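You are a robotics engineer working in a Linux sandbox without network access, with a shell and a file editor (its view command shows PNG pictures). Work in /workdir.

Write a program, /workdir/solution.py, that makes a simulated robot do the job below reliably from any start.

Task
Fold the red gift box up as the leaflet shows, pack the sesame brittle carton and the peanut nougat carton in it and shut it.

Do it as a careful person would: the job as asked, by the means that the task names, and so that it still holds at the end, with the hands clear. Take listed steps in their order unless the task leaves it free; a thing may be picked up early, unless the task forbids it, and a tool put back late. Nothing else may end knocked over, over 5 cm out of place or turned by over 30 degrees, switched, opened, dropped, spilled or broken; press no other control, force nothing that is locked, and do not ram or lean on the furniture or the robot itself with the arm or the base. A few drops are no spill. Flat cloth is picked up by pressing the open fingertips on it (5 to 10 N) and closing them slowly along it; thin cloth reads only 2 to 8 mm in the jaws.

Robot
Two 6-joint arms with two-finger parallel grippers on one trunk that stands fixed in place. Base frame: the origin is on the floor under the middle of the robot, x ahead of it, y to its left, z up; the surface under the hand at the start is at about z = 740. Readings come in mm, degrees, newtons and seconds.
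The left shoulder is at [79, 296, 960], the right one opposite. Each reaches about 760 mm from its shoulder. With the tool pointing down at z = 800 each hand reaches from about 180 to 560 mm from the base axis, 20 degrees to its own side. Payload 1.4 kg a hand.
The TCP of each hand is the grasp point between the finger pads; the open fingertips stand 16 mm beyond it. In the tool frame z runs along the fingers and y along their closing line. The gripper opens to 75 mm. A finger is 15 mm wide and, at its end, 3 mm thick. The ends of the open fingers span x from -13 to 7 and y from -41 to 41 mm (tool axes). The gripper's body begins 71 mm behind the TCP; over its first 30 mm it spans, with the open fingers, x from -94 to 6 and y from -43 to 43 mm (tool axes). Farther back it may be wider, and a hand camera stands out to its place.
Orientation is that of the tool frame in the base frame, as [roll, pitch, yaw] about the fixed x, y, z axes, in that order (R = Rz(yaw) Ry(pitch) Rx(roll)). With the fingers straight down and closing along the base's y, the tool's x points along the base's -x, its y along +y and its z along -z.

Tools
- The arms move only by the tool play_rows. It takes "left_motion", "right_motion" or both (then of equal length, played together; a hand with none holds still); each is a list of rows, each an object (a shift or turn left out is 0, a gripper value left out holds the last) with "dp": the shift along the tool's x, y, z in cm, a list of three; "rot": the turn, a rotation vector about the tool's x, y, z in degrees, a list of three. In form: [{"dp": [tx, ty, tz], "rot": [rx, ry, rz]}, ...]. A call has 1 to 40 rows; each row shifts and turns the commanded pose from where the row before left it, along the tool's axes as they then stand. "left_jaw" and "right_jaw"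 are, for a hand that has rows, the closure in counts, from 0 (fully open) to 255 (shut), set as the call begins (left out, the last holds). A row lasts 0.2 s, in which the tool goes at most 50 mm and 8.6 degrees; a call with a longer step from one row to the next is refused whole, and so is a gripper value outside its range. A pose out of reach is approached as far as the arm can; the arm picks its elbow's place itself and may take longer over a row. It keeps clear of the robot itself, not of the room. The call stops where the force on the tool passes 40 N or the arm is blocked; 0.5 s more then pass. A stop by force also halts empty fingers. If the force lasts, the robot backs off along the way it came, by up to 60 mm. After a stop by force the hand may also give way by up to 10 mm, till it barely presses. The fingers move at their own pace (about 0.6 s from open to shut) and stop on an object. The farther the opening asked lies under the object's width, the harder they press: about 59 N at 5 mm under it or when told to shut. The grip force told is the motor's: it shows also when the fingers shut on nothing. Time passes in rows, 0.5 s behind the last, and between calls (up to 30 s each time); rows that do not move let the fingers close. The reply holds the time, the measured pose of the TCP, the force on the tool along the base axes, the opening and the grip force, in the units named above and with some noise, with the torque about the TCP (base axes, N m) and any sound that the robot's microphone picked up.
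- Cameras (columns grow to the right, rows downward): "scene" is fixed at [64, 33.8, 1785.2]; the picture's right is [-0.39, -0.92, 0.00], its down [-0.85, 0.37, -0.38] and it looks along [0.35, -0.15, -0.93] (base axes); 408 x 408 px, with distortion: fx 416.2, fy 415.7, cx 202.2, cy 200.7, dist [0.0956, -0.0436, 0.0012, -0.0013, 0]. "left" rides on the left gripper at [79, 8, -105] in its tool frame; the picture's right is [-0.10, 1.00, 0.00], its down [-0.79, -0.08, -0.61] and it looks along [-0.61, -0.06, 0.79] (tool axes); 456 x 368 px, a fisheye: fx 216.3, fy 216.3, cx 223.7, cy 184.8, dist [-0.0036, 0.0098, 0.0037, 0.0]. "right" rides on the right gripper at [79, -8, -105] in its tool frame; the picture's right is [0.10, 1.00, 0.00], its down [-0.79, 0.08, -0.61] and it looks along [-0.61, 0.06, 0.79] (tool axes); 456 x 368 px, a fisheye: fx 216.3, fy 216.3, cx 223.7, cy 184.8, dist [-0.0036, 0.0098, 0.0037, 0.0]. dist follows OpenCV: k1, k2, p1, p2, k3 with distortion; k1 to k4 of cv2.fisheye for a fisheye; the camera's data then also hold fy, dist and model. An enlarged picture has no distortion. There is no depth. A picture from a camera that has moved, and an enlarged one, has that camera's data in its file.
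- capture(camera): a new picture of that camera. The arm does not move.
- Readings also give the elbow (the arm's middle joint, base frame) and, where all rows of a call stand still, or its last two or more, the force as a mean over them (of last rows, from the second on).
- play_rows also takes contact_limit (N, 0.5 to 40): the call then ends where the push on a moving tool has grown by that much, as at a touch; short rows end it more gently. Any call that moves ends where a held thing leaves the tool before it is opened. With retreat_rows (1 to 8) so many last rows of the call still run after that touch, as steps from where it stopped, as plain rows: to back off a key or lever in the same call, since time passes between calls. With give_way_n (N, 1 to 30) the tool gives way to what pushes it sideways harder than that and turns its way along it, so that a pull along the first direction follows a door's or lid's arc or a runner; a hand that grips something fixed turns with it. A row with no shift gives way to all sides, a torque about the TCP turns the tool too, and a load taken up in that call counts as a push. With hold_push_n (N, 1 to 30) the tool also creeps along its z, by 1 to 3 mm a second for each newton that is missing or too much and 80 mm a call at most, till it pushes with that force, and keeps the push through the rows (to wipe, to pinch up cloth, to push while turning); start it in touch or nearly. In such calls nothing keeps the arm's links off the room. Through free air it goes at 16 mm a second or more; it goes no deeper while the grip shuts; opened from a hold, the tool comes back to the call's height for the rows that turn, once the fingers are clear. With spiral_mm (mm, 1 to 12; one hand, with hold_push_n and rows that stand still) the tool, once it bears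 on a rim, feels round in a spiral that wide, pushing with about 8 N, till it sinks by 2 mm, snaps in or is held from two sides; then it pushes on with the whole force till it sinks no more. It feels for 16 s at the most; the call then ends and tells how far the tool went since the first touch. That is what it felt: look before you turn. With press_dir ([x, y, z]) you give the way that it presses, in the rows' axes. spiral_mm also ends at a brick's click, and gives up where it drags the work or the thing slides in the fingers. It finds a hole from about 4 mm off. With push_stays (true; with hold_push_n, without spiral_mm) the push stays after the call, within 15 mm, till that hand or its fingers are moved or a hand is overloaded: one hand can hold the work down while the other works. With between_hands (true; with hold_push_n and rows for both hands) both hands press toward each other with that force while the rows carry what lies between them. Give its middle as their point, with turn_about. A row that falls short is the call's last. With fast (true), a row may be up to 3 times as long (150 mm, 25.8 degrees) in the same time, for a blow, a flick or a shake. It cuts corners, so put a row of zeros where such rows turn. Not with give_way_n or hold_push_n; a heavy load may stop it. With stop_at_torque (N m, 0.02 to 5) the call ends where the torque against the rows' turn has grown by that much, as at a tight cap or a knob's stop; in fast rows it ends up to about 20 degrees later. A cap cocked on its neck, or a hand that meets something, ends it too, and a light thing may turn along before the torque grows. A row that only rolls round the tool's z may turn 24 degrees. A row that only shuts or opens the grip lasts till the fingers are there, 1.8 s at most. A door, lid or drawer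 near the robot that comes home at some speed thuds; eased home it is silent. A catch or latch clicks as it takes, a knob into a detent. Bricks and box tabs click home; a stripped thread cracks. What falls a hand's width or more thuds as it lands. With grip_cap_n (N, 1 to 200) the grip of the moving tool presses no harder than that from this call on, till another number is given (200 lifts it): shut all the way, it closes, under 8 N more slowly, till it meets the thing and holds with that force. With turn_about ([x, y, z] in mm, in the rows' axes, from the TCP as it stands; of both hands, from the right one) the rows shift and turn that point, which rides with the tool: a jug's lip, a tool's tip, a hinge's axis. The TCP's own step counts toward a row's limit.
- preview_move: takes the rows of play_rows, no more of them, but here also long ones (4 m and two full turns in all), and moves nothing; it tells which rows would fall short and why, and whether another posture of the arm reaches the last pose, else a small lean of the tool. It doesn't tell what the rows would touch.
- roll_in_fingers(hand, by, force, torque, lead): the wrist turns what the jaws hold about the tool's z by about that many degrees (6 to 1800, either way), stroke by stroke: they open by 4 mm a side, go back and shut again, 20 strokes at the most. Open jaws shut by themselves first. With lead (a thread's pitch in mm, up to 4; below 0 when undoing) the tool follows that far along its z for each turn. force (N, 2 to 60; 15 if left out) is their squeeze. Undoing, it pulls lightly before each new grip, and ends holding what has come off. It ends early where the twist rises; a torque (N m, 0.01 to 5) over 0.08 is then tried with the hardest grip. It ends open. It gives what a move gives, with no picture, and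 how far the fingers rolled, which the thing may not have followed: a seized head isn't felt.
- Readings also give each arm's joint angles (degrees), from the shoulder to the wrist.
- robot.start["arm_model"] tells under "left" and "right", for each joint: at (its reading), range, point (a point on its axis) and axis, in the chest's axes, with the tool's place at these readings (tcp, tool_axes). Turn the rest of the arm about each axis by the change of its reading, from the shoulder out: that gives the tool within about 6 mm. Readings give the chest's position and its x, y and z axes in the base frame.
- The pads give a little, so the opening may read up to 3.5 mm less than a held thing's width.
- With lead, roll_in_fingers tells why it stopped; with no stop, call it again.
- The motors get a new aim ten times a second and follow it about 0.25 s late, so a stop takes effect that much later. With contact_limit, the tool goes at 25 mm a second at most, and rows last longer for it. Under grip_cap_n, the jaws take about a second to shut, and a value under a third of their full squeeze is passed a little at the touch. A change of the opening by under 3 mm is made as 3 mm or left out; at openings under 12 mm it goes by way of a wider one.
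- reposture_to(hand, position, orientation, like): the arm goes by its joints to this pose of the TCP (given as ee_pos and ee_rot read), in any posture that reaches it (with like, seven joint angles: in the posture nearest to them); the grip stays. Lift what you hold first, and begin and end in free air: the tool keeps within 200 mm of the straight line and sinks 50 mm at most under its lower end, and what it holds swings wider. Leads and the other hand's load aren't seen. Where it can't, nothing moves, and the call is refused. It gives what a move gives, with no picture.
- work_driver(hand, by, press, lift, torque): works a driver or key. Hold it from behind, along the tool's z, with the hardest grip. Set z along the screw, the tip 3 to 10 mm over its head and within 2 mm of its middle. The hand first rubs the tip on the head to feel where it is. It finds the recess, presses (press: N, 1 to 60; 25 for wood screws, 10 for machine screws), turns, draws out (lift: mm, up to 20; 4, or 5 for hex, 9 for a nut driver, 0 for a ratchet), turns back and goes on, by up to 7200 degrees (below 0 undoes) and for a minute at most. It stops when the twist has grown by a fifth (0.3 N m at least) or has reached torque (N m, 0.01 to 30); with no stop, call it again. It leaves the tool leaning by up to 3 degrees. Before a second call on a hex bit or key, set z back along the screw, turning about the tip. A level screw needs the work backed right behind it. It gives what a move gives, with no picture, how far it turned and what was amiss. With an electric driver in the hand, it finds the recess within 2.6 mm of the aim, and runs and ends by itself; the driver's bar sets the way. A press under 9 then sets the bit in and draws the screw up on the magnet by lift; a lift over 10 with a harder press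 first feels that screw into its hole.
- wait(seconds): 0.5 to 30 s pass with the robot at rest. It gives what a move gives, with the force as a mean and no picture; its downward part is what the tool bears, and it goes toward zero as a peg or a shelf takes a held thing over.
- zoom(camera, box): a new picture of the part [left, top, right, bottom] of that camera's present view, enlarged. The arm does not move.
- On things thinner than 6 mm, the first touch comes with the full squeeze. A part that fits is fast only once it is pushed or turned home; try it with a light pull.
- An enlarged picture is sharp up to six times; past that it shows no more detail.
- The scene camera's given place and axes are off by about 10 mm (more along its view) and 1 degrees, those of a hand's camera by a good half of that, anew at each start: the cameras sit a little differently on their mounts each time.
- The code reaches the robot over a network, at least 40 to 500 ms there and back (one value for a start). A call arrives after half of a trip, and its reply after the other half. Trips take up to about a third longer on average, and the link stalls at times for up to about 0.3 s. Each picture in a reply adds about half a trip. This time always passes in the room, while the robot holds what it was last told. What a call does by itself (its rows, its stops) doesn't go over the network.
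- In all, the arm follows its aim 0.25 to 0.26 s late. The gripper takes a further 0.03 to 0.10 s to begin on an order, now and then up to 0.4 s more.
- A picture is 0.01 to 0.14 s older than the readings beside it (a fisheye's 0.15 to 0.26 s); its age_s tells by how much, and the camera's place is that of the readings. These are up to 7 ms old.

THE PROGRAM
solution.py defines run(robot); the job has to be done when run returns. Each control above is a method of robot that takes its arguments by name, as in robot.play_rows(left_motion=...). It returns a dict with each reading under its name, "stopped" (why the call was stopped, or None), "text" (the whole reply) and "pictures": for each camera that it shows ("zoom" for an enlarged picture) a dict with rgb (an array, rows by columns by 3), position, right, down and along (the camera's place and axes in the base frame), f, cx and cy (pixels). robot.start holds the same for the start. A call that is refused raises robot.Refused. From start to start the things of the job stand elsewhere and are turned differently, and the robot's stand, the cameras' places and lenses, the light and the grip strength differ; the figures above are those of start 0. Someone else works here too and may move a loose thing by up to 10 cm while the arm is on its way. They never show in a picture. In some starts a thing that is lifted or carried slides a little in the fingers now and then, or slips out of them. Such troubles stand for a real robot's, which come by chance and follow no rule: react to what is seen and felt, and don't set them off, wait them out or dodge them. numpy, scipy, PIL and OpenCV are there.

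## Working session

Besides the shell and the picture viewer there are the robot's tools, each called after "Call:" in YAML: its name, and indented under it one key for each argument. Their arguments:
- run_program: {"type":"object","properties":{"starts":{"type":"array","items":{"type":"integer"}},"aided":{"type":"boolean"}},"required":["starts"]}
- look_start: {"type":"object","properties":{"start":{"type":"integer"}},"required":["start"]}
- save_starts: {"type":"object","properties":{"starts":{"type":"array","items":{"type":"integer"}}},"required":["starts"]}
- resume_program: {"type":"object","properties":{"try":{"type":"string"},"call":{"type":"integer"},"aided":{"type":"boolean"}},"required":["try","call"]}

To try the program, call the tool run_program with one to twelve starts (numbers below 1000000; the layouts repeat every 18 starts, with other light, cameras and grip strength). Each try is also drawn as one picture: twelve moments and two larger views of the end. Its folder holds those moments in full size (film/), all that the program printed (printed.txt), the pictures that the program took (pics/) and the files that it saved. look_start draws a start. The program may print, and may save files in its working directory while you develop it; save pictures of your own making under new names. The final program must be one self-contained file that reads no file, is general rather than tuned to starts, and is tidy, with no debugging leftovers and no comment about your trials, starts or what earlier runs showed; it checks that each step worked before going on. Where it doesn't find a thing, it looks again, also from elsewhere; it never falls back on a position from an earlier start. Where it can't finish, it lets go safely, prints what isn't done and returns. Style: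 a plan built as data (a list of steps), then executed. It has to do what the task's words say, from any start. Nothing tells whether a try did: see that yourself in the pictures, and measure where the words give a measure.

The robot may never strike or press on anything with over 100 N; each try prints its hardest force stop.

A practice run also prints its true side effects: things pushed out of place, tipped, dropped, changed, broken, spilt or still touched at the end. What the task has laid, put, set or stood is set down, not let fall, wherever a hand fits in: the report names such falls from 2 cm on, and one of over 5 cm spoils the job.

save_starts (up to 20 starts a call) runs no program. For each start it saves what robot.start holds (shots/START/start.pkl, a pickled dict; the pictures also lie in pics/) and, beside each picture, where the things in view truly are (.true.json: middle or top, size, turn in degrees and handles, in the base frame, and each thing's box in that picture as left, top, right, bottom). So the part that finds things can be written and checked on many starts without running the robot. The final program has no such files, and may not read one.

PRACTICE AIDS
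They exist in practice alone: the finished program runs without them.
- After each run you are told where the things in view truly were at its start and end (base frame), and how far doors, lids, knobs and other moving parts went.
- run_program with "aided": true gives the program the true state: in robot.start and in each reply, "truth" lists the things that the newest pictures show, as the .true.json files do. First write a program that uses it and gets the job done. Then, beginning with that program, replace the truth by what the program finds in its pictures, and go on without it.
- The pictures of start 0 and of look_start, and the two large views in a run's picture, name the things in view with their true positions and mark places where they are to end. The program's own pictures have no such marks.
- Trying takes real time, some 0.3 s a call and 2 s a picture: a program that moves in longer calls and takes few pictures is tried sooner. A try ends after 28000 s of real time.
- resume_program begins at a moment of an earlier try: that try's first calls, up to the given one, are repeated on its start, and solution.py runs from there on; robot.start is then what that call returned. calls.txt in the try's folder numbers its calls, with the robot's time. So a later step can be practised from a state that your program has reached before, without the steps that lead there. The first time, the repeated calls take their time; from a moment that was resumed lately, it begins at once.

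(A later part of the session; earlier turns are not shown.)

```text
truly, parts that move: red gift box right front ear turns from 90 (shut) to 0 (open) degrees: -0 at the start, -8.3 to 162.4 on the way, 89.5 at the end; red gift box left inner wall turns from 90 (shut) to 0 (open) degrees: 0 at the start, -0.1 to 110.9 on the way, 91.6 at the end; red gift box front wall turns from 90 (shut) to 0 (open) degrees: 0 at the start, 0 to 145.1 on the way, 89.1 at the end; red gift box left wall top turns from 90 (shut) to 0 (open) degrees: 0 at the start, -0.6 to 100.3 on the way, 87.7 at the end; red gift box left front ear turns from 90 (shut) to 0 (open) degrees: -0 at the start, -8.2 to 163.7 on the way, 89.5 at the end; red gift box left outer wall turns from 90 (shut) to 0 (open) degrees: -0 at the start, -3.7 to 90.5 on the way, 89.5 at the end; red gift box right outer wall turns from 90 (shut) to 0 (open) degrees: -0 at the start, -3 to 90.5 on the way, 89.5 at the end; red gift box right wall top turns from 90 (shut) to 0 (open) degrees: 0 at the start, -0.3 to 103.5 on the way, 87.9 at the end
OK step 20 t=1002 real=1845

start 3003: the program ran to its end; ended at 1229 s after 586 calls; force stops 0; side effects: none; picture: runs/087_start3003/film.png
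truly, at the start (base frame, mm): red gift box middle [343.0, -192.0, 741.0], turned -88.0 degrees; sesame brittle carton middle [295.0, 74.0, 749.0], turned -57.0 degrees; red gift box inside top [347.0, -192.0, 742.0], turned -88.0 degrees; peanut nougat carton middle [427.0, 17.0, 749.0], turned 129.0 degrees; red gift box right outer wall middle [347.0, -300.0, 741.0], turned to -0.0 degrees (shut 90.0, open 0.0); red gift box right front ear middle [266.0, -295.0, 741.0], turned to -0.0 degrees (shut 90.0, open 0.0); red gift box right wall top middle [348.0, -331.0, 741.0], turned to 0.0 degrees (shut 90.0, open 0.0); red gift box right inner wall middle [350.0, -362.0, 741.0], turned to 0.0 degrees (shut 90.0, open 0.0); purple flat plug middle [441.0, 372.0, 745.0], turned -90.0 degrees; purple lead middle [322.0, 350.0, 742.0]; red gift box front wall middle [261.0, -195.0, 741.0], turned to 0.0 degrees (shut 90.0, open 0.0); red gift box right back ear middle [428.0, -288.0, 741.0], turned to 0.0 degrees (shut 90.0, open 0.0); purple round plug middle [442.0, 328.0, 746.0], turned -90.0 degrees; red gift box back wall middle [426.0, -189.0, 741.0], turned to -0.0 degrees (shut 90.0, open 0.0); green flat plug middle [441.0, 262.0, 745.0], turned -90.0 degrees; red gift box right lid wing middle [512.0, -277.0, 741.0], turned to 0.0 degrees (shut 90.0, open 0.0)
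truly, at the end (base frame, mm): red gift box middle [348.0, -3.0, 741.0], turned -91.0 degrees; red gift box left wall top middle [349.0, 73.0, 799.0], turned to 88.3 degrees (shut 90.0, open 0.0); red gift box right wall top middle [346.0, -79.0, 799.0], turned to 87.6 degrees (shut 90.0, open 0.0); red gift box left outer wall middle [349.0, 76.0, 770.0], turned to 89.5 degrees (shut 90.0, open 0.0); red gift box left inner wall middle [349.0, 70.0, 771.0], turned to 91.0 degrees (shut 90.0, open 0.0); red gift box right outer wall middle [346.0, -81.0, 770.0], turned to 89.5 degrees (shut 90.0, open 0.0); red gift box right inner wall middle [346.0, -76.0, 771.0], turned to 91.7 degrees (shut 90.0, open 0.0); red gift box left back ear middle [379.0, 73.0, 768.0], turned to 89.5 degrees (shut 90.0, open 0.0); green lead middle [322.0, 240.0, 742.0]; red gift box lid middle [348.0, -3.0, 797.0], turned to 91.2 degrees (shut 90.0, open 0.0); red gift box front wall middle [294.0, -2.0, 770.0], turned to 89.4 degrees (shut 90.0, open 0.0); green round plug middle [442.0, 218.0, 746.0], turned -90.0 degrees; red gift box back wall middle [401.0, -4.0, 770.0], turned to 91.0 degrees (shut 90.0, open 0.0); green flat plug middle [441.0, 262.0, 745.0], turned -90.0 degrees; purple lead middle [322.0, 350.0, 742.0]; purple round plug middle [442.0, 328.0, 746.0], turned -90.0 degrees
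truly, parts that move: red gift box right outer wall turns from 90 (shut) to 0 (open) degrees: -0 at the start, -3.3 to 90.5 on the way, 89.5 at the end; red gift box right front ear turns from 90 (shut) to 0 (open) degrees: -0 at the start, -8.1 to 159.3 on the way, 89.5 at the end; red gift box right wall top turns from 90 (shut) to 0 (open) degrees: 0 at the start, -0.5 to 103.5 on the way, 87.6 at the end; red gift box right inner wall turns from 90 (shut) to 0 (open) degrees: 0 at the start, 0 to 103.4 on the way, 91.7 at the end; red gift box front wall turns from 90 (shut) to 0 (open) degrees: 0 at the start, 0 to 145 on the way, 89.4 at the end; red gift box right back ear turns from 90 (shut) to 0 (open) degrees: 0 at the start, -45.1 to 163.6 on the way, 89.5 at the end; red gift box back wall turns from 90 (shut) to 0 (open) degrees: -0 at the start, -0.8 to 91.8 on the way, 91 at the end; red gift box right lid wing turns from 90 (shut) to 0 (open) degrees: 0 at the start, 0 to 107.7 on the way, 89 at the end
OK step 20 t=1228 real=2056 again 20

start 3004: the program ran to its end; ended at 1301 s after 642 calls; force stops 0; side effects: none; picture: runs/087_start3004/film.png
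truly, at the start (base frame, mm): red gift box middle [307.0, -94.0, 741.0], turned -55.0 degrees; sesame brittle carton middle [457.0, 134.0, 750.0], turned -90.0 degrees; red gift box inside top [311.0, -92.0, 742.0], turned -55.0 degrees; peanut nougat carton middle [363.0, 185.0, 749.0], turned -85.0 degrees; red gift box back wall middle [375.0, -47.0, 741.0], turned to -0.0 degrees (shut 90.0, open 0.0); red gift box front wall middle [240.0, -141.0, 741.0], turned to -0.0 degrees (shut 90.0, open 0.0); red gift box right outer wall middle [369.0, -182.0, 741.0], turned to -0.0 degrees (shut 90.0, open 0.0); red gift box right back ear middle [430.0, -130.0, 741.0], turned to -0.0 degrees (shut 90.0, open 0.0); red gift box right front ear middle [298.0, -222.0, 741.0], turned to -0.0 degrees (shut 90.0, open 0.0); red gift box left outer wall middle [246.0, -6.0, 741.0], turned to 0.0 degrees (shut 90.0, open 0.0); red gift box right wall top middle [387.0, -208.0, 741.0], turned to -0.0 degrees (shut 90.0, open 0.0); red gift box left lid wing middle [391.0, 75.0, 741.0], turned to 0.0 degrees (shut 90.0, open 0.0); red gift box left back ear middle [317.0, 34.0, 741.0], turned to 0.0 degrees (shut 90.0, open 0.0); red gift box left front ear middle [184.0, -59.0, 741.0], turned to 0.0 degrees (shut 90.0, open 0.0); red gift box left wall top middle [228.0, 20.0, 741.0], turned to -0.0 degrees (shut 90.0, open 0.0); red gift box right inner wall middle [404.0, -233.0, 741.0], turned to -0.0 degrees (shut 90.0, open 0.0)
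truly, at the end (base frame, mm): red gift box middle [363.0, -17.0, 741.0], turned -90.0 degrees; red gift box right wall top middle [363.0, -93.0, 799.0], turned to 87.6 degrees (shut 90.0, open 0.0); red gift box left wall top middle [363.0, 60.0, 799.0], turned to 88.2 degrees (shut 90.0, open 0.0); red gift box right outer wall middle [363.0, -95.0, 770.0], turned to 89.5 degrees (shut 90.0, open 0.0); red gift box right inner wall middle [363.0, -90.0, 771.0], turned to 91.7 degrees (shut 90.0, open 0.0); red gift box left outer wall middle [363.0, 62.0, 770.0], turned to 89.5 degrees (shut 90.0, open 0.0); red gift box left inner wall middle [363.0, 57.0, 771.0], turned to 91.0 degrees (shut 90.0, open 0.0); red gift box right back ear middle [392.0, -93.0, 768.0], turned to 89.5 degrees (shut 90.0, open 0.0); red gift box lid middle [363.0, -17.0, 797.0], turned to 90.4 degrees (shut 90.0, open 0.0); red gift box front wall middle [309.0, -17.0, 770.0], turned to 89.1 degrees (shut 90.0, open 0.0); red gift box back wall middle [416.0, -17.0, 770.0], turned to 91.3 degrees (shut 90.0, open 0.0); green lead middle [272.0, 390.0, 742.0]; gift box leaflet middle [669.0, -27.0, 873.0], turned -80.0 degrees; wheel housing middle [365.0, -590.0, 783.0], turned -96.0 degrees
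truly, parts that move: red gift box back wall turns from 90 (shut) to 0 (open) degrees: -0 at the start, -0.3 to 102.9 on the way, 91.3 at the end; red gift box front wall turns from 90 (shut) to 0 (open) degrees: -0 at the start, -0 to 145.3 on the way, 89.1 at the end; red gift box right outer wall turns from 90 (shut) to 0 (open) degrees: -0 at the start, -1.1 to 90.5 on the way, 89.5 at the end; red gift box right back ear turns from 90 (shut) to 0 (open) degrees: -0 at the start, -41 to 164.6 on the way, 89.5 at the end; red gift box right front ear turns from 90 (shut) to 0 (open) degrees: -0 at the start, -8.6 to 160.9 on the way, 89.5 at the end; red gift box left outer wall turns from 90 (shut) to 0 (open) degrees: 0 at the start, -5.7 to 90.5 on the way, 89.5 at the end; red gift box right wall top turns from 90 (shut) to 0 (open) degrees: -0 at the start, -0.3 to 103.7 on the way, 87.6 at the end; red gift box left lid wing turns from 90 (shut) to 0 (open) degrees: 0 at the start, -1.6 to 105.7 on the way, 89 at the end
OK step 20 t=1300 real=2068

start 3005: the program ran to its end; ended at 1081 s after 549 calls; force stops 0; side effects: none; picture: runs/087_start3005/film.png
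truly, at the start (base frame, mm): red gift box middle [289.0, -118.0, 741.0], turned -109.0 degrees; sesame brittle carton middle [324.0, 192.0, 749.0], turned -29.0 degrees; red gift box inside top [293.0, -120.0, 742.0], turned -109.0 degrees; peanut nougat carton middle [544.0, 104.0, 749.0], turned 67.0 degrees; red gift box back wall middle [367.0, -146.0, 741.0], turned to -0.0 degrees (shut 90.0, open 0.0); red gift box front wall middle [211.0, -91.0, 741.0], turned to 0.0 degrees (shut 90.0, open 0.0); red gift box left outer wall middle [325.0, -17.0, 741.0], turned to -0.0 degrees (shut 90.0, open 0.0); red gift box right outer wall middle [253.0, -220.0, 741.0], turned to -0.0 degrees (shut 90.0, open 0.0); red gift box left back ear middle [398.0, -52.0, 741.0], turned to 0.0 degrees (shut 90.0, open 0.0); red gift box right back ear middle [332.0, -239.0, 741.0], turned to 0.0 degrees (shut 90.0, open 0.0); red gift box left wall top middle [335.0, 12.0, 741.0], turned to 0.0 degrees (shut 90.0, open 0.0); red gift box left front ear middle [246.0, 2.0, 741.0], turned to -0.0 degrees (shut 90.0, open 0.0); red gift box right wall top middle [243.0, -249.0, 741.0], turned to 0.0 degrees (shut 90.0, open 0.0); red gift box right front ear middle [179.0, -185.0, 741.0], turned to -0.0 degrees (shut 90.0, open 0.0); red gift box lid middle [443.0, -173.0, 741.0], turned to -0.0 degrees (shut 90.0, open 0.0); red gift box left inner wall middle [345.0, 42.0, 741.0], turned to 0.0 degrees (shut 90.0, open 0.0)
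truly, at the end (base frame, mm): red gift box middle [349.0, -14.0, 741.0], turned -91.0 degrees; red gift box inside top [353.0, -14.0, 742.0], turned -91.0 degrees; red gift box right wall top middle [348.0, -90.0, 799.0], turned to 88.2 degrees (shut 90.0, open 0.0); red gift box left wall top middle [350.0, 63.0, 799.0], turned to 87.5 degrees (shut 90.0, open 0.0); red gift box right outer wall middle [348.0, -92.0, 770.0], turned to 89.5 degrees (shut 90.0, open 0.0); red gift box right inner wall middle [348.0, -87.0, 771.0], turned to 91.1 degrees (shut 90.0, open 0.0); red gift box left front ear middle [320.0, 63.0, 769.0], turned to 89.5 degrees (shut 90.0, open 0.0); red gift box left outer wall middle [350.0, 65.0, 770.0], turned to 89.5 degrees (shut 90.0, open 0.0); red gift box left inner wall middle [350.0, 60.0, 771.0], turned to 91.7 degrees (shut 90.0, open 0.0); red gift box left back ear middle [380.0, 62.0, 768.0], turned to 89.5 degrees (shut 90.0, open 0.0); red gift box lid middle [349.0, -14.0, 798.0], turned to 89.8 degrees (shut 90.0, open 0.0); red gift box front wall middle [295.0, -13.0, 770.0], turned to 89.1 degrees (shut 90.0, open 0.0); green lead middle [322.0, 290.0, 742.0]; green round plug middle [442.0, 268.0, 746.0], turned -90.0 degrees; green flat plug middle [441.0, 312.0, 745.0], turned -90.0 degrees; purple lead middle [322.0, 400.0, 742.0]
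truly, parts that move: red gift box back wall turns from 90 (shut) to 0 (open) degrees: -0 at the start, -0.2 to 91.5 on the way, 91.3 at the end; red gift box front wall turns from 90 (shut) to 0 (open) degrees: 0 at the start, 0 to 145.1 on the way, 89.1 at the end; red gift box left outer wall turns from 90 (shut) to 0 (open) degrees: -0 at the start, -3.1 to 90.5 on the way, 89.5 at the end; red gift box right outer wall turns from 90 (shut) to 0 (open) degrees: -0 at the start, -2.8 to 90.5 on the way, 89.5 at the end; red gift box left back ear turns from 90 (shut) to 0 (open) degrees: 0 at the start, -46.3 to 159.3 on the way, 89.5 at the end; red gift box right back ear turns from 90 (shut) to 0 (open) degrees: 0 at the start, -46.3 to 166.6 on the way, 89.5 at the end; red gift box left wall top turns from 90 (shut) to 0 (open) degrees: 0 at the start, -0.5 to 103.7 on the way, 87.5 at the end; red gift box left front ear turns from 90 (shut) to 0 (open) degrees: -0 at the start, -8.2 to 161.1 on the way, 89.5 at the end
OK step 20 t=1080 real=1915

start 3006: the program ran to its end; ended at 1047 s after 509 calls; force stops 0; side effects: none; picture: runs/087_start3006/film.png
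truly, at the start (base frame, mm): red gift box middle [400.0, -45.0, 741.0], turned -127.0 degrees; sesame brittle carton middle [547.0, 163.0, 749.0], turned -32.0 degrees; red gift box inside top [404.0, -48.0, 742.0], turned -127.0 degrees; peanut nougat carton middle [327.0, 317.0, 749.0], turned -29.0 degrees; red gift box left front ear middle [395.0, 83.0, 741.0], turned to -0.0 degrees (shut 90.0, open 0.0); price ticket middle [386.0, -440.0, 768.0], turned -90.0 degrees; ticket rest middle [385.0, -440.0, 749.0], turned -90.0 degrees; catch cup middle [335.0, -549.0, 757.0], turned -82.0 degrees; red gift box left inner wall middle [502.0, 90.0, 741.0], turned to 0.0 degrees (shut 90.0, open 0.0); red gift box left wall top middle [483.0, 66.0, 741.0], turned to 0.0 degrees (shut 90.0, open 0.0); red gift box front wall middle [335.0, 4.0, 741.0], turned to 0.0 degrees (shut 90.0, open 0.0); red gift box left outer wall middle [465.0, 41.0, 741.0], turned to -0.0 degrees (shut 90.0, open 0.0); wheel housing middle [465.0, -540.0, 783.0], turned -96.0 degrees; green lead middle [372.0, 440.0, 742.0]; green round plug middle [492.0, 418.0, 746.0], turned -90.0 degrees; red gift box left back ear middle [525.0, -14.0, 741.0], turned to 0.0 degrees (shut 90.0, open 0.0)
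truly, at the end (base frame, mm): red gift box middle [338.0, -7.0, 741.0], turned -87.0 degrees; red gift box right wall top middle [342.0, -83.0, 799.0], turned to 88.0 degrees (shut 90.0, open 0.0); red gift box left wall top middle [334.0, 69.0, 799.0], turned to 87.6 degrees (shut 90.0, open 0.0); red gift box right lid wing middle [341.0, -77.0, 775.0], turned to 89.0 degrees (shut 90.0, open 0.0); red gift box right outer wall middle [342.0, -85.0, 770.0], turned to 89.5 degrees (shut 90.0, open 0.0); red gift box right inner wall middle [342.0, -80.0, 771.0], turned to 91.2 degrees (shut 90.0, open 0.0); red gift box left outer wall middle [334.0, 71.0, 770.0], turned to 89.5 degrees (shut 90.0, open 0.0); red gift box left inner wall middle [334.0, 66.0, 771.0], turned to 91.6 degrees (shut 90.0, open 0.0); red gift box right back ear middle [372.0, -81.0, 768.0], turned to 89.5 degrees (shut 90.0, open 0.0); red gift box lid middle [338.0, -7.0, 797.0], turned to 91.0 degrees (shut 90.0, open 0.0); red gift box front wall middle [284.0, -10.0, 770.0], turned to 89.1 degrees (shut 90.0, open 0.0); red gift box back wall middle [391.0, -4.0, 770.0], turned to 91.3 degrees (shut 90.0, open 0.0); ticket rest middle [385.0, -440.0, 749.0], turned -90.0 degrees; green lead middle [372.0, 440.0, 742.0]; green round plug middle [492.0, 418.0, 746.0], turned -90.0 degrees; green flat plug middle [491.0, 462.0, 745.0], turned -90.0 degrees
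truly, parts that move: red gift box left front ear turns from 90 (shut) to 0 (open) degrees: -0 at the start, -9.4 to 162.5 on the way, 89.5 at the end; red gift box left inner wall turns from 90 (shut) to 0 (open) degrees: 0 at the start, -0.4 to 106.4 on the way, 91.6 at the end; red gift box left wall top turns from 90 (shut) to 0 (open) degrees: 0 at the start, -0.5 to 103.7 on the way, 87.6 at the end; red gift box front wall turns from 90 (shut) to 0 (open) degrees: 0 at the start, 0 to 145.6 on the way, 89.1 at the end; red gift box left outer wall turns from 90 (shut) to 0 (open) degrees: -0 at the start, -3.6 to 90.5 on the way, 89.5 at the end; red gift box left back ear turns from 90 (shut) to 0 (open) degrees: 0 at the start, -57.4 to 160.4 on the way, 89.5 at the end; red gift box right inner wall turns from 90 (shut) to 0 (open) degrees: 0 at the start, 0 to 111.7 on the way, 91.2 at the end; red gift box right wall top turns from 90 (shut) to 0 (open) degrees: 0 at the start, -0.4 to 103.4 on the way, 88 at the end
OK step 20 t=1046 real=1859

start 3007: the program ran to its end; ended at 1129 s after 616 calls; force stops 0; side effects: none; picture: runs/087_start3007/film.png
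truly, at the start (base frame, mm): red gift box middle [292.0, -57.0, 741.0], turned -81.0 degrees; sesame brittle carton middle [280.0, 253.0, 749.0], turned -171.0 degrees; red gift box inside top [296.0, -56.0, 742.0], turned -81.0 degrees; peanut nougat carton middle [453.0, 182.0, 749.0], turned -118.0 degrees; red gift box left inner wall middle [265.0, 110.0, 741.0], turned to 0.0 degrees (shut 90.0, open 0.0); red gift box front wall middle [211.0, -70.0, 741.0], turned to 0.0 degrees (shut 90.0, open 0.0); red gift box left wall top middle [270.0, 80.0, 741.0], turned to 0.0 degrees (shut 90.0, open 0.0); red gift box back wall middle [373.0, -44.0, 741.0], turned to -0.0 degrees (shut 90.0, open 0.0); green round plug middle [392.0, 368.0, 746.0], turned -90.0 degrees; red gift box right outer wall middle [309.0, -163.0, 741.0], turned to -0.0 degrees (shut 90.0, open 0.0); red gift box left back ear middle [356.0, 54.0, 741.0], turned to 0.0 degrees (shut 90.0, open 0.0); red gift box left outer wall middle [275.0, 49.0, 741.0], turned to -0.0 degrees (shut 90.0, open 0.0); red gift box right front ear middle [228.0, -168.0, 741.0], turned to -0.0 degrees (shut 90.0, open 0.0); red gift box left front ear middle [196.0, 28.0, 741.0], turned to -0.0 degrees (shut 90.0, open 0.0); red gift box right wall top middle [314.0, -194.0, 741.0], turned to 0.0 degrees (shut 90.0, open 0.0); red gift box left lid wing middle [440.0, 60.0, 741.0], turned to 0.0 degrees (shut 90.0, open 0.0)
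truly, at the end (base frame, mm): red gift box middle [368.0, -4.0, 741.0], turned -88.0 degrees; red gift box right wall top middle [370.0, -80.0, 799.0], turned to 88.1 degrees (shut 90.0, open 0.0); red gift box left wall top middle [366.0, 72.0, 799.0], turned to 88.2 degrees (shut 90.0, open 0.0); red gift box right lid wing middle [370.0, -74.0, 775.0], turned to 89.0 degrees (shut 90.0, open 0.0); red gift box right outer wall middle [371.0, -83.0, 770.0], turned to 89.5 degrees (shut 90.0, open 0.0); red gift box left outer wall middle [366.0, 74.0, 770.0], turned to 89.5 degrees (shut 90.0, open 0.0); red gift box right inner wall middle [370.0, -77.0, 771.0], turned to 91.2 degrees (shut 90.0, open 0.0); red gift box left inner wall middle [366.0, 69.0, 771.0], turned to 91.1 degrees (shut 90.0, open 0.0); red gift box right back ear middle [400.0, -79.0, 768.0], turned to 89.5 degrees (shut 90.0, open 0.0); red gift box lid middle [368.0, -4.0, 797.0], turned to 90.9 degrees (shut 90.0, open 0.0); red gift box front wall middle [314.0, -5.0, 770.0], turned to 89.1 degrees (shut 90.0, open 0.0); red gift box back wall middle [421.0, -3.0, 770.0], turned to 91.3 degrees (shut 90.0, open 0.0); green lead middle [272.0, 390.0, 742.0]; gift box leaflet middle [692.0, -64.0, 873.0], turned -93.0 degrees; purple lead middle [272.0, 500.0, 742.0]; wheel housing middle [365.0, -590.0, 783.0], turned -96.0 degrees
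truly, parts that move: red gift box left inner wall turns from 90 (shut) to 0 (open) degrees: 0 at the start, -0.1 to 104.9 on the way, 91.1 at the end; red gift box front wall turns from 90 (shut) to 0 (open) degrees: 0 at the start, 0 to 144.8 on the way, 89.1 at the end; red gift box left wall top turns from 90 (shut) to 0 (open) degrees: 0 at the start, -0.5 to 103.9 on the way, 88.2 at the end; red gift box back wall turns from 90 (shut) to 0 (open) degrees: -0 at the start, -0.2 to 94.6 on the way, 91.3 at the end; red gift box right outer wall turns from 90 (shut) to 0 (open) degrees: -0 at the start, -0.6 to 90.5 on the way, 89.5 at the end; red gift box left back ear turns from 90 (shut) to 0 (open) degrees: 0 at the start, -30.5 to 158.8 on the way, 89.5 at the end; red gift box left outer wall turns from 90 (shut) to 0 (open) degrees: -0 at the start, -3 to 90.5 on the way, 89.5 at the end; red gift box right front ear turns from 90 (shut) to 0 (open) degrees: -0 at the start, -7.6 to 159.5 on the way, 89.5 at the end
OK step 20 t=1128 real=1970

start 3008: the program ran to its end; ended at 1209 s after 570 calls; force stops 0; side effects: none; picture: runs/087_start3008/film.png
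truly, at the start (base frame, mm): red gift box middle [433.0, -195.0, 741.0], turned -114.0 degrees; sesame brittle carton middle [371.0, 37.0, 749.0], turned -6.0 degrees; red gift box inside top [436.0, -197.0, 742.0], turned -114.0 degrees; peanut nougat carton middle [554.0, 164.0, 749.0], turned 149.0 degrees; red gift box right front ear middle [319.0, -253.0, 741.0], turned to -0.0 degrees (shut 90.0, open 0.0); red gift box right outer wall middle [389.0, -294.0, 741.0], turned to -0.0 degrees (shut 90.0, open 0.0); red gift box front wall middle [358.0, -162.0, 741.0], turned to 0.0 degrees (shut 90.0, open 0.0); red gift box right wall top middle [376.0, -322.0, 741.0], turned to 0.0 degrees (shut 90.0, open 0.0); red gift box right inner wall middle [364.0, -351.0, 741.0], turned to 0.0 degrees (shut 90.0, open 0.0); red gift box right back ear middle [466.0, -319.0, 741.0], turned to 0.0 degrees (shut 90.0, open 0.0); purple lead middle [422.0, 400.0, 742.0]; red gift box back wall middle [508.0, -229.0, 741.0], turned to -0.0 degrees (shut 90.0, open 0.0); red gift box left front ear middle [399.0, -72.0, 741.0], turned to -0.0 degrees (shut 90.0, open 0.0); red gift box left outer wall middle [476.0, -97.0, 741.0], turned to -0.0 degrees (shut 90.0, open 0.0); green lead middle [422.0, 290.0, 742.0]; red gift box left back ear middle [547.0, -137.0, 741.0], turned to 0.0 degrees (shut 90.0, open 0.0)
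truly, at the end (base frame, mm): sesame brittle carton middle [376.0, -1.0, 751.0], turned 90.0 degrees; red gift box right wall top middle [346.0, -75.0, 799.0], turned to 87.7 degrees (shut 90.0, open 0.0); red gift box left wall top middle [345.0, 77.0, 799.0], turned to 87.9 degrees (shut 90.0, open 0.0); red gift box left front ear middle [315.0, 77.0, 769.0], turned to 89.5 degrees (shut 90.0, open 0.0); red gift box right outer wall middle [346.0, -77.0, 770.0], turned to 89.5 degrees (shut 90.0, open 0.0); red gift box left outer wall middle [345.0, 80.0, 770.0], turned to 89.5 degrees (shut 90.0, open 0.0); red gift box right inner wall middle [346.0, -72.0, 771.0], turned to 91.6 degrees (shut 90.0, open 0.0); red gift box left inner wall middle [345.0, 74.0, 771.0], turned to 91.3 degrees (shut 90.0, open 0.0); red gift box lid middle [345.0, 1.0, 797.0], turned to 90.9 degrees (shut 90.0, open 0.0); red gift box front wall middle [292.0, 1.0, 770.0], turned to 89.1 degrees (shut 90.0, open 0.0); green lead middle [422.0, 290.0, 742.0]; green round plug middle [542.0, 268.0, 746.0], turned -90.0 degrees; purple lead middle [422.0, 400.0, 742.0]; green flat plug middle [541.0, 312.0, 745.0], turned -90.0 degrees; purple round plug middle [542.0, 378.0, 746.0], turned -90.0 degrees; purple flat plug middle [541.0, 422.0, 745.0], turned -90.0 degrees
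truly, parts that move: red gift box right front ear turns from 90 (shut) to 0 (open) degrees: -0 at the start, -8.7 to 159.9 on the way, 89.5 at the end; red gift box right outer wall turns from 90 (shut) to 0 (open) degrees: -0 at the start, -3.1 to 90.5 on the way, 89.5 at the end; red gift box front wall turns from 90 (shut) to 0 (open) degrees: 0 at the start, 0 to 145.3 on the way, 89.1 at the end; red gift box right wall top turns from 90 (shut) to 0 (open) degrees: 0 at the start, -0.4 to 102.6 on the way, 87.7 at the end; red gift box right inner wall turns from 90 (shut) to 0 (open) degrees: 0 at the start, 0 to 102.5 on the way, 91.6 at the end; red gift box right back ear turns from 90 (shut) to 0 (open) degrees: 0 at the start, -63.6 to 166.4 on the way, 89.5 at the end; red gift box back wall turns from 90 (shut) to 0 (open) degrees: -0 at the start, -0.4 to 94.3 on the way, 91.3 at the end; red gift box left front ear turns from 90 (shut) to 0 (open) degrees: -0 at the start, -8.7 to 161.5 on the way, 89.5 at the end
OK step 20 t=1208 real=2060

start 3009: the program ran to its end; ended at 1104 s after 608 calls; force stops 0; side effects: none; picture: runs/087_start3009/film.png
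truly, at the start (base frame, mm): red gift box middle [336.0, -95.0, 741.0], turned -116.0 degrees; sesame brittle carton middle [476.0, 72.0, 750.0], turned -6.0 degrees; red gift box inside top [339.0, -97.0, 742.0], turned -116.0 degrees; peanut nougat carton middle [455.0, 179.0, 749.0], turned 102.0 degrees; red gift box right outer wall middle [289.0, -192.0, 741.0], turned to -0.0 degrees (shut 90.0, open 0.0); red gift box front wall middle [262.0, -59.0, 741.0], turned to -0.0 degrees (shut 90.0, open 0.0); red gift box right front ear middle [219.0, -149.0, 741.0], turned to -0.0 degrees (shut 90.0, open 0.0); red gift box back wall middle [410.0, -131.0, 741.0], turned to 0.0 degrees (shut 90.0, open 0.0); red gift box right wall top middle [275.0, -220.0, 741.0], turned to -0.0 degrees (shut 90.0, open 0.0); red gift box right back ear middle [365.0, -220.0, 741.0], turned to 0.0 degrees (shut 90.0, open 0.0); red gift box left inner wall middle [410.0, 57.0, 741.0], turned to -0.0 degrees (shut 90.0, open 0.0); red gift box right inner wall middle [261.0, -248.0, 741.0], turned to -0.0 degrees (shut 90.0, open 0.0); red gift box left wall top middle [396.0, 30.0, 741.0], turned to -0.0 degrees (shut 90.0, open 0.0); red gift box left front ear middle [306.0, 30.0, 741.0], turned to -0.0 degrees (shut 90.0, open 0.0); red gift box left outer wall middle [383.0, 1.0, 741.0], turned to 0.0 degrees (shut 90.0, open 0.0); red gift box left back ear middle [452.0, -41.0, 741.0], turned to 0.0 degrees (shut 90.0, open 0.0)
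truly, at the end (base frame, mm): red gift box middle [366.0, 4.0, 741.0], turned -90.0 degrees; red gift box right wall top middle [365.0, -73.0, 799.0], turned to 88.0 degrees (shut 90.0, open 0.0); red gift box left wall top middle [366.0, 80.0, 799.0], turned to 87.5 degrees (shut 90.0, open 0.0); red gift box right outer wall middle [365.0, -75.0, 770.0], turned to 89.5 degrees (shut 90.0, open 0.0); red gift box left front ear middle [335.0, 80.0, 769.0], turned to 89.5 degrees (shut 90.0, open 0.0); red gift box right inner wall middle [365.0, -70.0, 771.0], turned to 91.3 degrees (shut 90.0, open 0.0); red gift box left outer wall middle [366.0, 82.0, 770.0], turned to 89.5 degrees (shut 90.0, open 0.0); red gift box left inner wall middle [366.0, 77.0, 771.0], turned to 91.7 degrees (shut 90.0, open 0.0); red gift box left back ear middle [395.0, 80.0, 768.0], turned to 89.5 degrees (shut 90.0, open 0.0); red gift box lid middle [365.0, 4.0, 797.0], turned to 90.7 degrees (shut 90.0, open 0.0); red gift box front wall middle [312.0, 4.0, 770.0], turned to 89.1 degrees (shut 90.0, open 0.0); green round plug middle [392.0, 368.0, 746.0], turned -90.0 degrees; green lead middle [272.0, 390.0, 742.0]; green flat plug middle [391.0, 412.0, 745.0], turned -90.0 degrees; purple round plug middle [392.0, 478.0, 746.0], turned -90.0 degrees; purple lead middle [272.0, 500.0, 742.0]
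truly, parts that move: red gift box right outer wall turns from 90 (shut) to 0 (open) degrees: -0 at the start, -1.1 to 90.5 on the way, 89.5 at the end; red gift box front wall turns from 90 (shut) to 0 (open) degrees: -0 at the start, -0 to 144.6 on the way, 89.1 at the end; red gift box right front ear turns from 90 (shut) to 0 (open) degrees: -0 at the start, -7.4 to 162.3 on the way, 89.5 at the end; red gift box back wall turns from 90 (shut) to 0 (open) degrees: 0 at the start, -0.2 to 96.6 on the way, 91.3 at the end; red gift box right wall top turns from 90 (shut) to 0 (open) degrees: -0 at the start, -0.4 to 103.6 on the way, 88 at the end; red gift box right back ear turns from 90 (shut) to 0 (open) degrees: 0 at the start, -30 to 162.9 on the way, 89.5 at the end; red gift box left inner wall turns from 90 (shut) to 0 (open) degrees: -0 at the start, -0.1 to 112.1 on the way, 91.7 at the end; red gift box right inner wall turns from 90 (shut) to 0 (open) degrees: -0 at the start, -0 to 109.9 on the way, 91.3 at the end
OK step 20 t=1104 real=1952

start 3010: the program ran to its end; ended at 1087 s after 582 calls; force stops 0; side effects: none; picture: runs/087_start3010/film.png
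truly, at the start (base frame, mm): red gift box middle [332.0, -115.0, 741.0], turned -51.0 degrees; sesame brittle carton middle [278.0, 189.0, 749.0], turned 70.0 degrees; red gift box inside top [335.0, -113.0, 742.0], turned -51.0 degrees; peanut nougat carton middle [383.0, 208.0, 749.0], turned 114.0 degrees; red gift box left lid wing middle [403.0, 60.0, 741.0], turned to 0.0 degrees (shut 90.0, open 0.0); red gift box front wall middle [269.0, -167.0, 741.0], turned to 0.0 degrees (shut 90.0, open 0.0); green round plug middle [392.0, 318.0, 746.0], turned -90.0 degrees; red gift box right front ear middle [332.0, -243.0, 741.0], turned to -0.0 degrees (shut 90.0, open 0.0); red gift box left front ear middle [207.0, -89.0, 741.0], turned to -0.0 degrees (shut 90.0, open 0.0); red gift box left back ear middle [333.0, 13.0, 741.0], turned to 0.0 degrees (shut 90.0, open 0.0); red gift box right outer wall middle [400.0, -199.0, 741.0], turned to -0.0 degrees (shut 90.0, open 0.0); red gift box left outer wall middle [265.0, -32.0, 741.0], turned to -0.0 degrees (shut 90.0, open 0.0); red gift box back wall middle [396.0, -63.0, 741.0], turned to -0.0 degrees (shut 90.0, open 0.0); green lead middle [272.0, 340.0, 742.0]; green flat plug middle [391.0, 362.0, 745.0], turned -90.0 degrees; red gift box right wall top middle [420.0, -223.0, 741.0], turned to 0.0 degrees (shut 90.0, open 0.0)
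truly, at the end (base frame, mm): red gift box middle [354.0, -12.0, 741.0], turned -88.0 degrees; red gift box inside top [358.0, -12.0, 742.0], turned -88.0 degrees; red gift box right wall top middle [356.0, -88.0, 799.0], turned to 87.6 degrees (shut 90.0, open 0.0); red gift box left wall top middle [352.0, 64.0, 799.0], turned to 88.0 degrees (shut 90.0, open 0.0); red gift box right outer wall middle [356.0, -91.0, 770.0], turned to 89.5 degrees (shut 90.0, open 0.0); red gift box left lid wing middle [351.0, 58.0, 775.0], turned to 89.0 degrees (shut 90.0, open 0.0); red gift box left outer wall middle [352.0, 66.0, 770.0], turned to 89.5 degrees (shut 90.0, open 0.0); red gift box right inner wall middle [356.0, -85.0, 771.0], turned to 91.7 degrees (shut 90.0, open 0.0); red gift box left inner wall middle [352.0, 61.0, 771.0], turned to 91.3 degrees (shut 90.0, open 0.0); red gift box left back ear middle [381.0, 65.0, 768.0], turned to 89.5 degrees (shut 90.0, open 0.0); red gift box lid middle [353.0, -12.0, 797.0], turned to 90.9 degrees (shut 90.0, open 0.0); red gift box front wall middle [300.0, -14.0, 770.0], turned to 89.1 degrees (shut 90.0, open 0.0); red gift box back wall middle [406.0, -11.0, 770.0], turned to 91.3 degrees (shut 90.0, open 0.0); green lead middle [272.0, 340.0, 742.0]; green flat plug middle [391.0, 362.0, 745.0], turned -90.0 degrees; purple round plug middle [392.0, 428.0, 746.0], turned -90.0 degrees
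truly, parts that move: red gift box left lid wing turns from 90 (shut) to 0 (open) degrees: 0 at the start, -0.1 to 108.4 on the way, 89 at the end; red gift box front wall turns from 90 (shut) to 0 (open) degrees: 0 at the start, 0 to 145.6 on the way, 89.1 at the end; red gift box right front ear turns from 90 (shut) to 0 (open) degrees: -0 at the start, -9.2 to 159.8 on the way, 89.5 at the end; red gift box left front ear turns from 90 (shut) to 0 (open) degrees: -0 at the start, -9.2 to 161.9 on the way, 89.5 at the end; red gift box left back ear turns from 90 (shut) to 0 (open) degrees: 0 at the start, -47.5 to 159.9 on the way, 89.5 at the end; red gift box right outer wall turns from 90 (shut) to 0 (open) degrees: -0 at the start, -2.5 to 90.5 on the way, 89.5 at the end; red gift box left outer wall turns from 90 (shut) to 0 (open) degrees: -0 at the start, -1.9 to 90.5 on the way, 89.5 at the end; red gift box back wall turns from 90 (shut) to 0 (open) degrees: -0 at the start, -0.3 to 92.1 on the way, 91.3 at the end
OK step 20 t=1086 real=1981

start 3011: the program ran to its end; ended at 1166 s after 584 calls; force stops 0; side effects: none; picture: runs/087_start3011/film.png
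truly, at the start (base frame, mm): red gift box middle [349.0, -107.0, 741.0], turned -79.0 degrees; sesame brittle carton middle [383.0, 131.0, 750.0], turned -133.0 degrees; red gift box inside top [353.0, -106.0, 742.0], turned -79.0 degrees; peanut nougat carton middle [559.0, 123.0, 749.0], turned 86.0 degrees; red gift box right outer wall middle [371.0, -212.0, 741.0], turned to -0.0 degrees (shut 90.0, open 0.0); red gift box right wall top middle [377.0, -243.0, 741.0], turned to -0.0 degrees (shut 90.0, open 0.0); red gift box right front ear middle [290.0, -220.0, 741.0], turned to -0.0 degrees (shut 90.0, open 0.0); purple lead middle [372.0, 450.0, 742.0]; red gift box right inner wall middle [383.0, -273.0, 741.0], turned to -0.0 degrees (shut 90.0, open 0.0); red gift box right back ear middle [448.0, -188.0, 741.0], turned to 0.0 degrees (shut 90.0, open 0.0); red gift box front wall middle [269.0, -123.0, 741.0], turned to -0.0 degrees (shut 90.0, open 0.0); red gift box back wall middle [430.0, -90.0, 741.0], turned to 0.0 degrees (shut 90.0, open 0.0); purple flat plug middle [491.0, 472.0, 745.0], turned -90.0 degrees; purple round plug middle [492.0, 428.0, 746.0], turned -90.0 degrees; green lead middle [372.0, 340.0, 742.0]; red gift box right lid wing middle [529.0, -164.0, 741.0], turned to 0.0 degrees (shut 90.0, open 0.0)
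truly, at the end (base frame, mm): red gift box middle [352.0, -4.0, 741.0], turned -88.0 degrees; sesame brittle carton middle [383.0, -8.0, 751.0], turned 92.0 degrees; red gift box inside top [356.0, -4.0, 742.0], turned -88.0 degrees; red gift box right wall top middle [354.0, -80.0, 799.0], turned to 88.0 degrees (shut 90.0, open 0.0); red gift box left wall top middle [349.0, 72.0, 799.0], turned to 87.8 degrees (shut 90.0, open 0.0); red gift box right outer wall middle [354.0, -82.0, 770.0], turned to 89.5 degrees (shut 90.0, open 0.0); red gift box left outer wall middle [349.0, 75.0, 770.0], turned to 89.5 degrees (shut 90.0, open 0.0); red gift box right inner wall middle [354.0, -77.0, 771.0], turned to 91.3 degrees (shut 90.0, open 0.0); red gift box left inner wall middle [349.0, 69.0, 771.0], turned to 91.5 degrees (shut 90.0, open 0.0); red gift box left back ear middle [379.0, 73.0, 768.0], turned to 89.5 degrees (shut 90.0, open 0.0); red gift box lid middle [351.0, -4.0, 797.0], turned to 90.9 degrees (shut 90.0, open 0.0); red gift box front wall middle [298.0, -6.0, 770.0], turned to 89.1 degrees (shut 90.0, open 0.0); green lead middle [372.0, 340.0, 742.0]; green round plug middle [492.0, 318.0, 746.0], turned -90.0 degrees; green flat plug middle [491.0, 362.0, 745.0], turned -90.0 degrees; purple lead middle [372.0, 450.0, 742.0]
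truly, parts that move: red gift box right outer wall turns from 90 (shut) to 0 (open) degrees: -0 at the start, -2.1 to 90.5 on the way, 89.5 at the end; red gift box right wall top turns from 90 (shut) to 0 (open) degrees: -0 at the start, -0.4 to 103.7 on the way, 88 at the end; red gift box right front ear turns from 90 (shut) to 0 (open) degrees: -0 at the start, -8.5 to 160.5 on the way, 89.5 at the end; red gift box right inner wall turns from 90 (shut) to 0 (open) degrees: -0 at the start, -0 to 107.2 on the way, 91.3 at the end; red gift box right back ear turns from 90 (shut) to 0 (open) degrees: 0 at the start, -34.8 to 162 on the way, 89.5 at the end; red gift box front wall turns from 90 (shut) to 0 (open) degrees: -0 at the start, -0 to 145.2 on the way, 89.1 at the end; red gift box back wall turns from 90 (shut) to 0 (open) degrees: 0 at the start, -0.4 to 91.9 on the way, 91.3 at the end; red gift box right lid wing turns from 90 (shut) to 0 (open) degrees: 0 at the start, 0 to 108.2 on the way, 89 at the end
OK step 20 t=1165 real=1980
```

```bash
cd /workdir; awk '/STEP 2 /,/STEP 3 /' runs/087_start3000/log.txt | cut -c1-260 | head -70
```

```text
 125  189 STEP 2 lift a wing
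 126  194   mv lift_wing:1687  r[170 100 100] d[ 1 -2 -3] F[ 1 -1  0] o74.9  
 127  198   mv make_way:1195<prise:1660  l[-189 -226  190] d[0 0 2] F[-1  1  1] o74.9  
 128  200   mv prise:1661<lift_wing:1688  r[ 94 178  53] d[ 0 -2 -1] F[ 4 -1  1] o65.7  
 129  200   look check_unmoved:1276<prise:1662 r 1.00 [374.  -25.8 234.8]  
 130  201   mv prise:1664<lift_wing:1688  r[ 94 178  11] d[ 1 -2 -1] F[0 0 1] o65.7  
 131  203   mv prise:1666<lift_wing:1688  r[ 93 180   4] d[ 1 -5  1] F[ 0 -3 10] o65.7  
 132  204   mv prise:1668<lift_wing:1688  r[ 93 180   4] d[-1 -3  2] F[ 0 -1  0] o50.8 stopped in row 1 (right hand): the force on the tool passed its limit at 40 N (the readings are from after the stop); the commanded pose is now the measured one ['stopped in
 132  204 !! lift a wing: Setback('a move fell short (stopped in row 1 (right hand): the force on the tool passed its limit at 40 N (the readings are from after the stop); the commanded pose is now the measured one)')
 133  206   mv withdraw:1333  r[ 92 178   6] d[1 0 0] F[ 0  0 -1] o60.7  
 134  207   mv withdraw:1334  r[ 94 151  48] d[ 2 -1 -2] F[-2  2  0] o60.7  
 135  209   mv withdraw:1335  r[ 94 151 160] d[ 1 -2 -2] F[ 0  0 -2] o60.7  
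 136  214   mv watch:1238<find_box:1283  l[-122  -96  150] d[ 0 -1 -1] F[0 0 1] o74.9 r[154  22 150] d[0 0 1] F[-2  0  1] o74.9  
 140  216   look find_box:1286 lr 0.99 [376.2 -24.1 234.8]  
 140  216 !! again lift a wing
 141  221   mv lift_wing:1687  r[170 100 100] d[ 2 -1 -4] F[0 0 2] o74.9  
 142  225   mv make_way:1195<prise:1660  l[-188 -226  190] d[-2  0  0] F[-1  2  0] o74.9  
 143  227   mv prise:1661<lift_wing:1688  r[ 94 178  53] d[ 2 -1  0] F[ 2 -2  0] o65.7  
 144  227   look check_unmoved:1276<prise:1662 r 1.00 [375.3 -26.3 234.9]  
 145  228   mv prise:1664<lift_wing:1688  r[ 94 178  11] d[-1 -1 -1] F[ 0 -1  2] o65.7  
 146  230   mv prise:1666<lift_wing:1688  r[ 95 179   4] d[ 0 -2  1] F[ 0 -1  9] o65.7  
 147  232   mv prise:1668<lift_wing:1688  r[ 95 179   4] d[ 1 -2  1] F[ 1 -2 11] o51.2 g3  
 148  233   mv prise:1670<lift_wing:1688  r[ 96 177   3] d[ 3 -1  0] F[-1  1 12] o50.8  
 149  235   mv prise:1671<lift_wing:1688  r[ 96 177   3] d[ 3 -1  0] F[-1  2 12] o48.8 g5  
 150  237   mv prise:1676<lift_wing:1688  r[ 94 177   9] d[ 3  0 -1] F[ 3  0 15] o46.2 g10  
 151  238   mv prise:1676<lift_wing:1688  r[ 90 177  14] d[3 1 0] F[ 5 -2 15] o45.9 g8  
 152  239   mv prise:1676<lift_wing:1688  r[ 87 177  18] d[ 3  0 -1] F[ 6 -2 15] o45.5 g7  
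 153  241   mv prise:1677<lift_wing:1688  r[ 99 177  27] d[ 2  1 -1] F[-4  0  5] o74.2  
 154  244   mv prise:1678<lift_wing:1688  r[108 177  93] d[-1  0  1] F[-2  1  0] o74.6  
 155  246   mv lift_wing:1689  r[170 100 100] d[-1  1  1] F[-3  2 -2] o74.6  
 156  251   mv watch:1238  l[-122  -96  150] d[ 0 -1 -3] F[-1  0  1] o74.9 r[154  22 150] d[ 1 -1  0] F[-1  1  0] o74.6  
 160  253   look  lr 0.99 [376.1 -25.5 234.6]  rw=12
 160  253 STEP 3 lift the front wall
```

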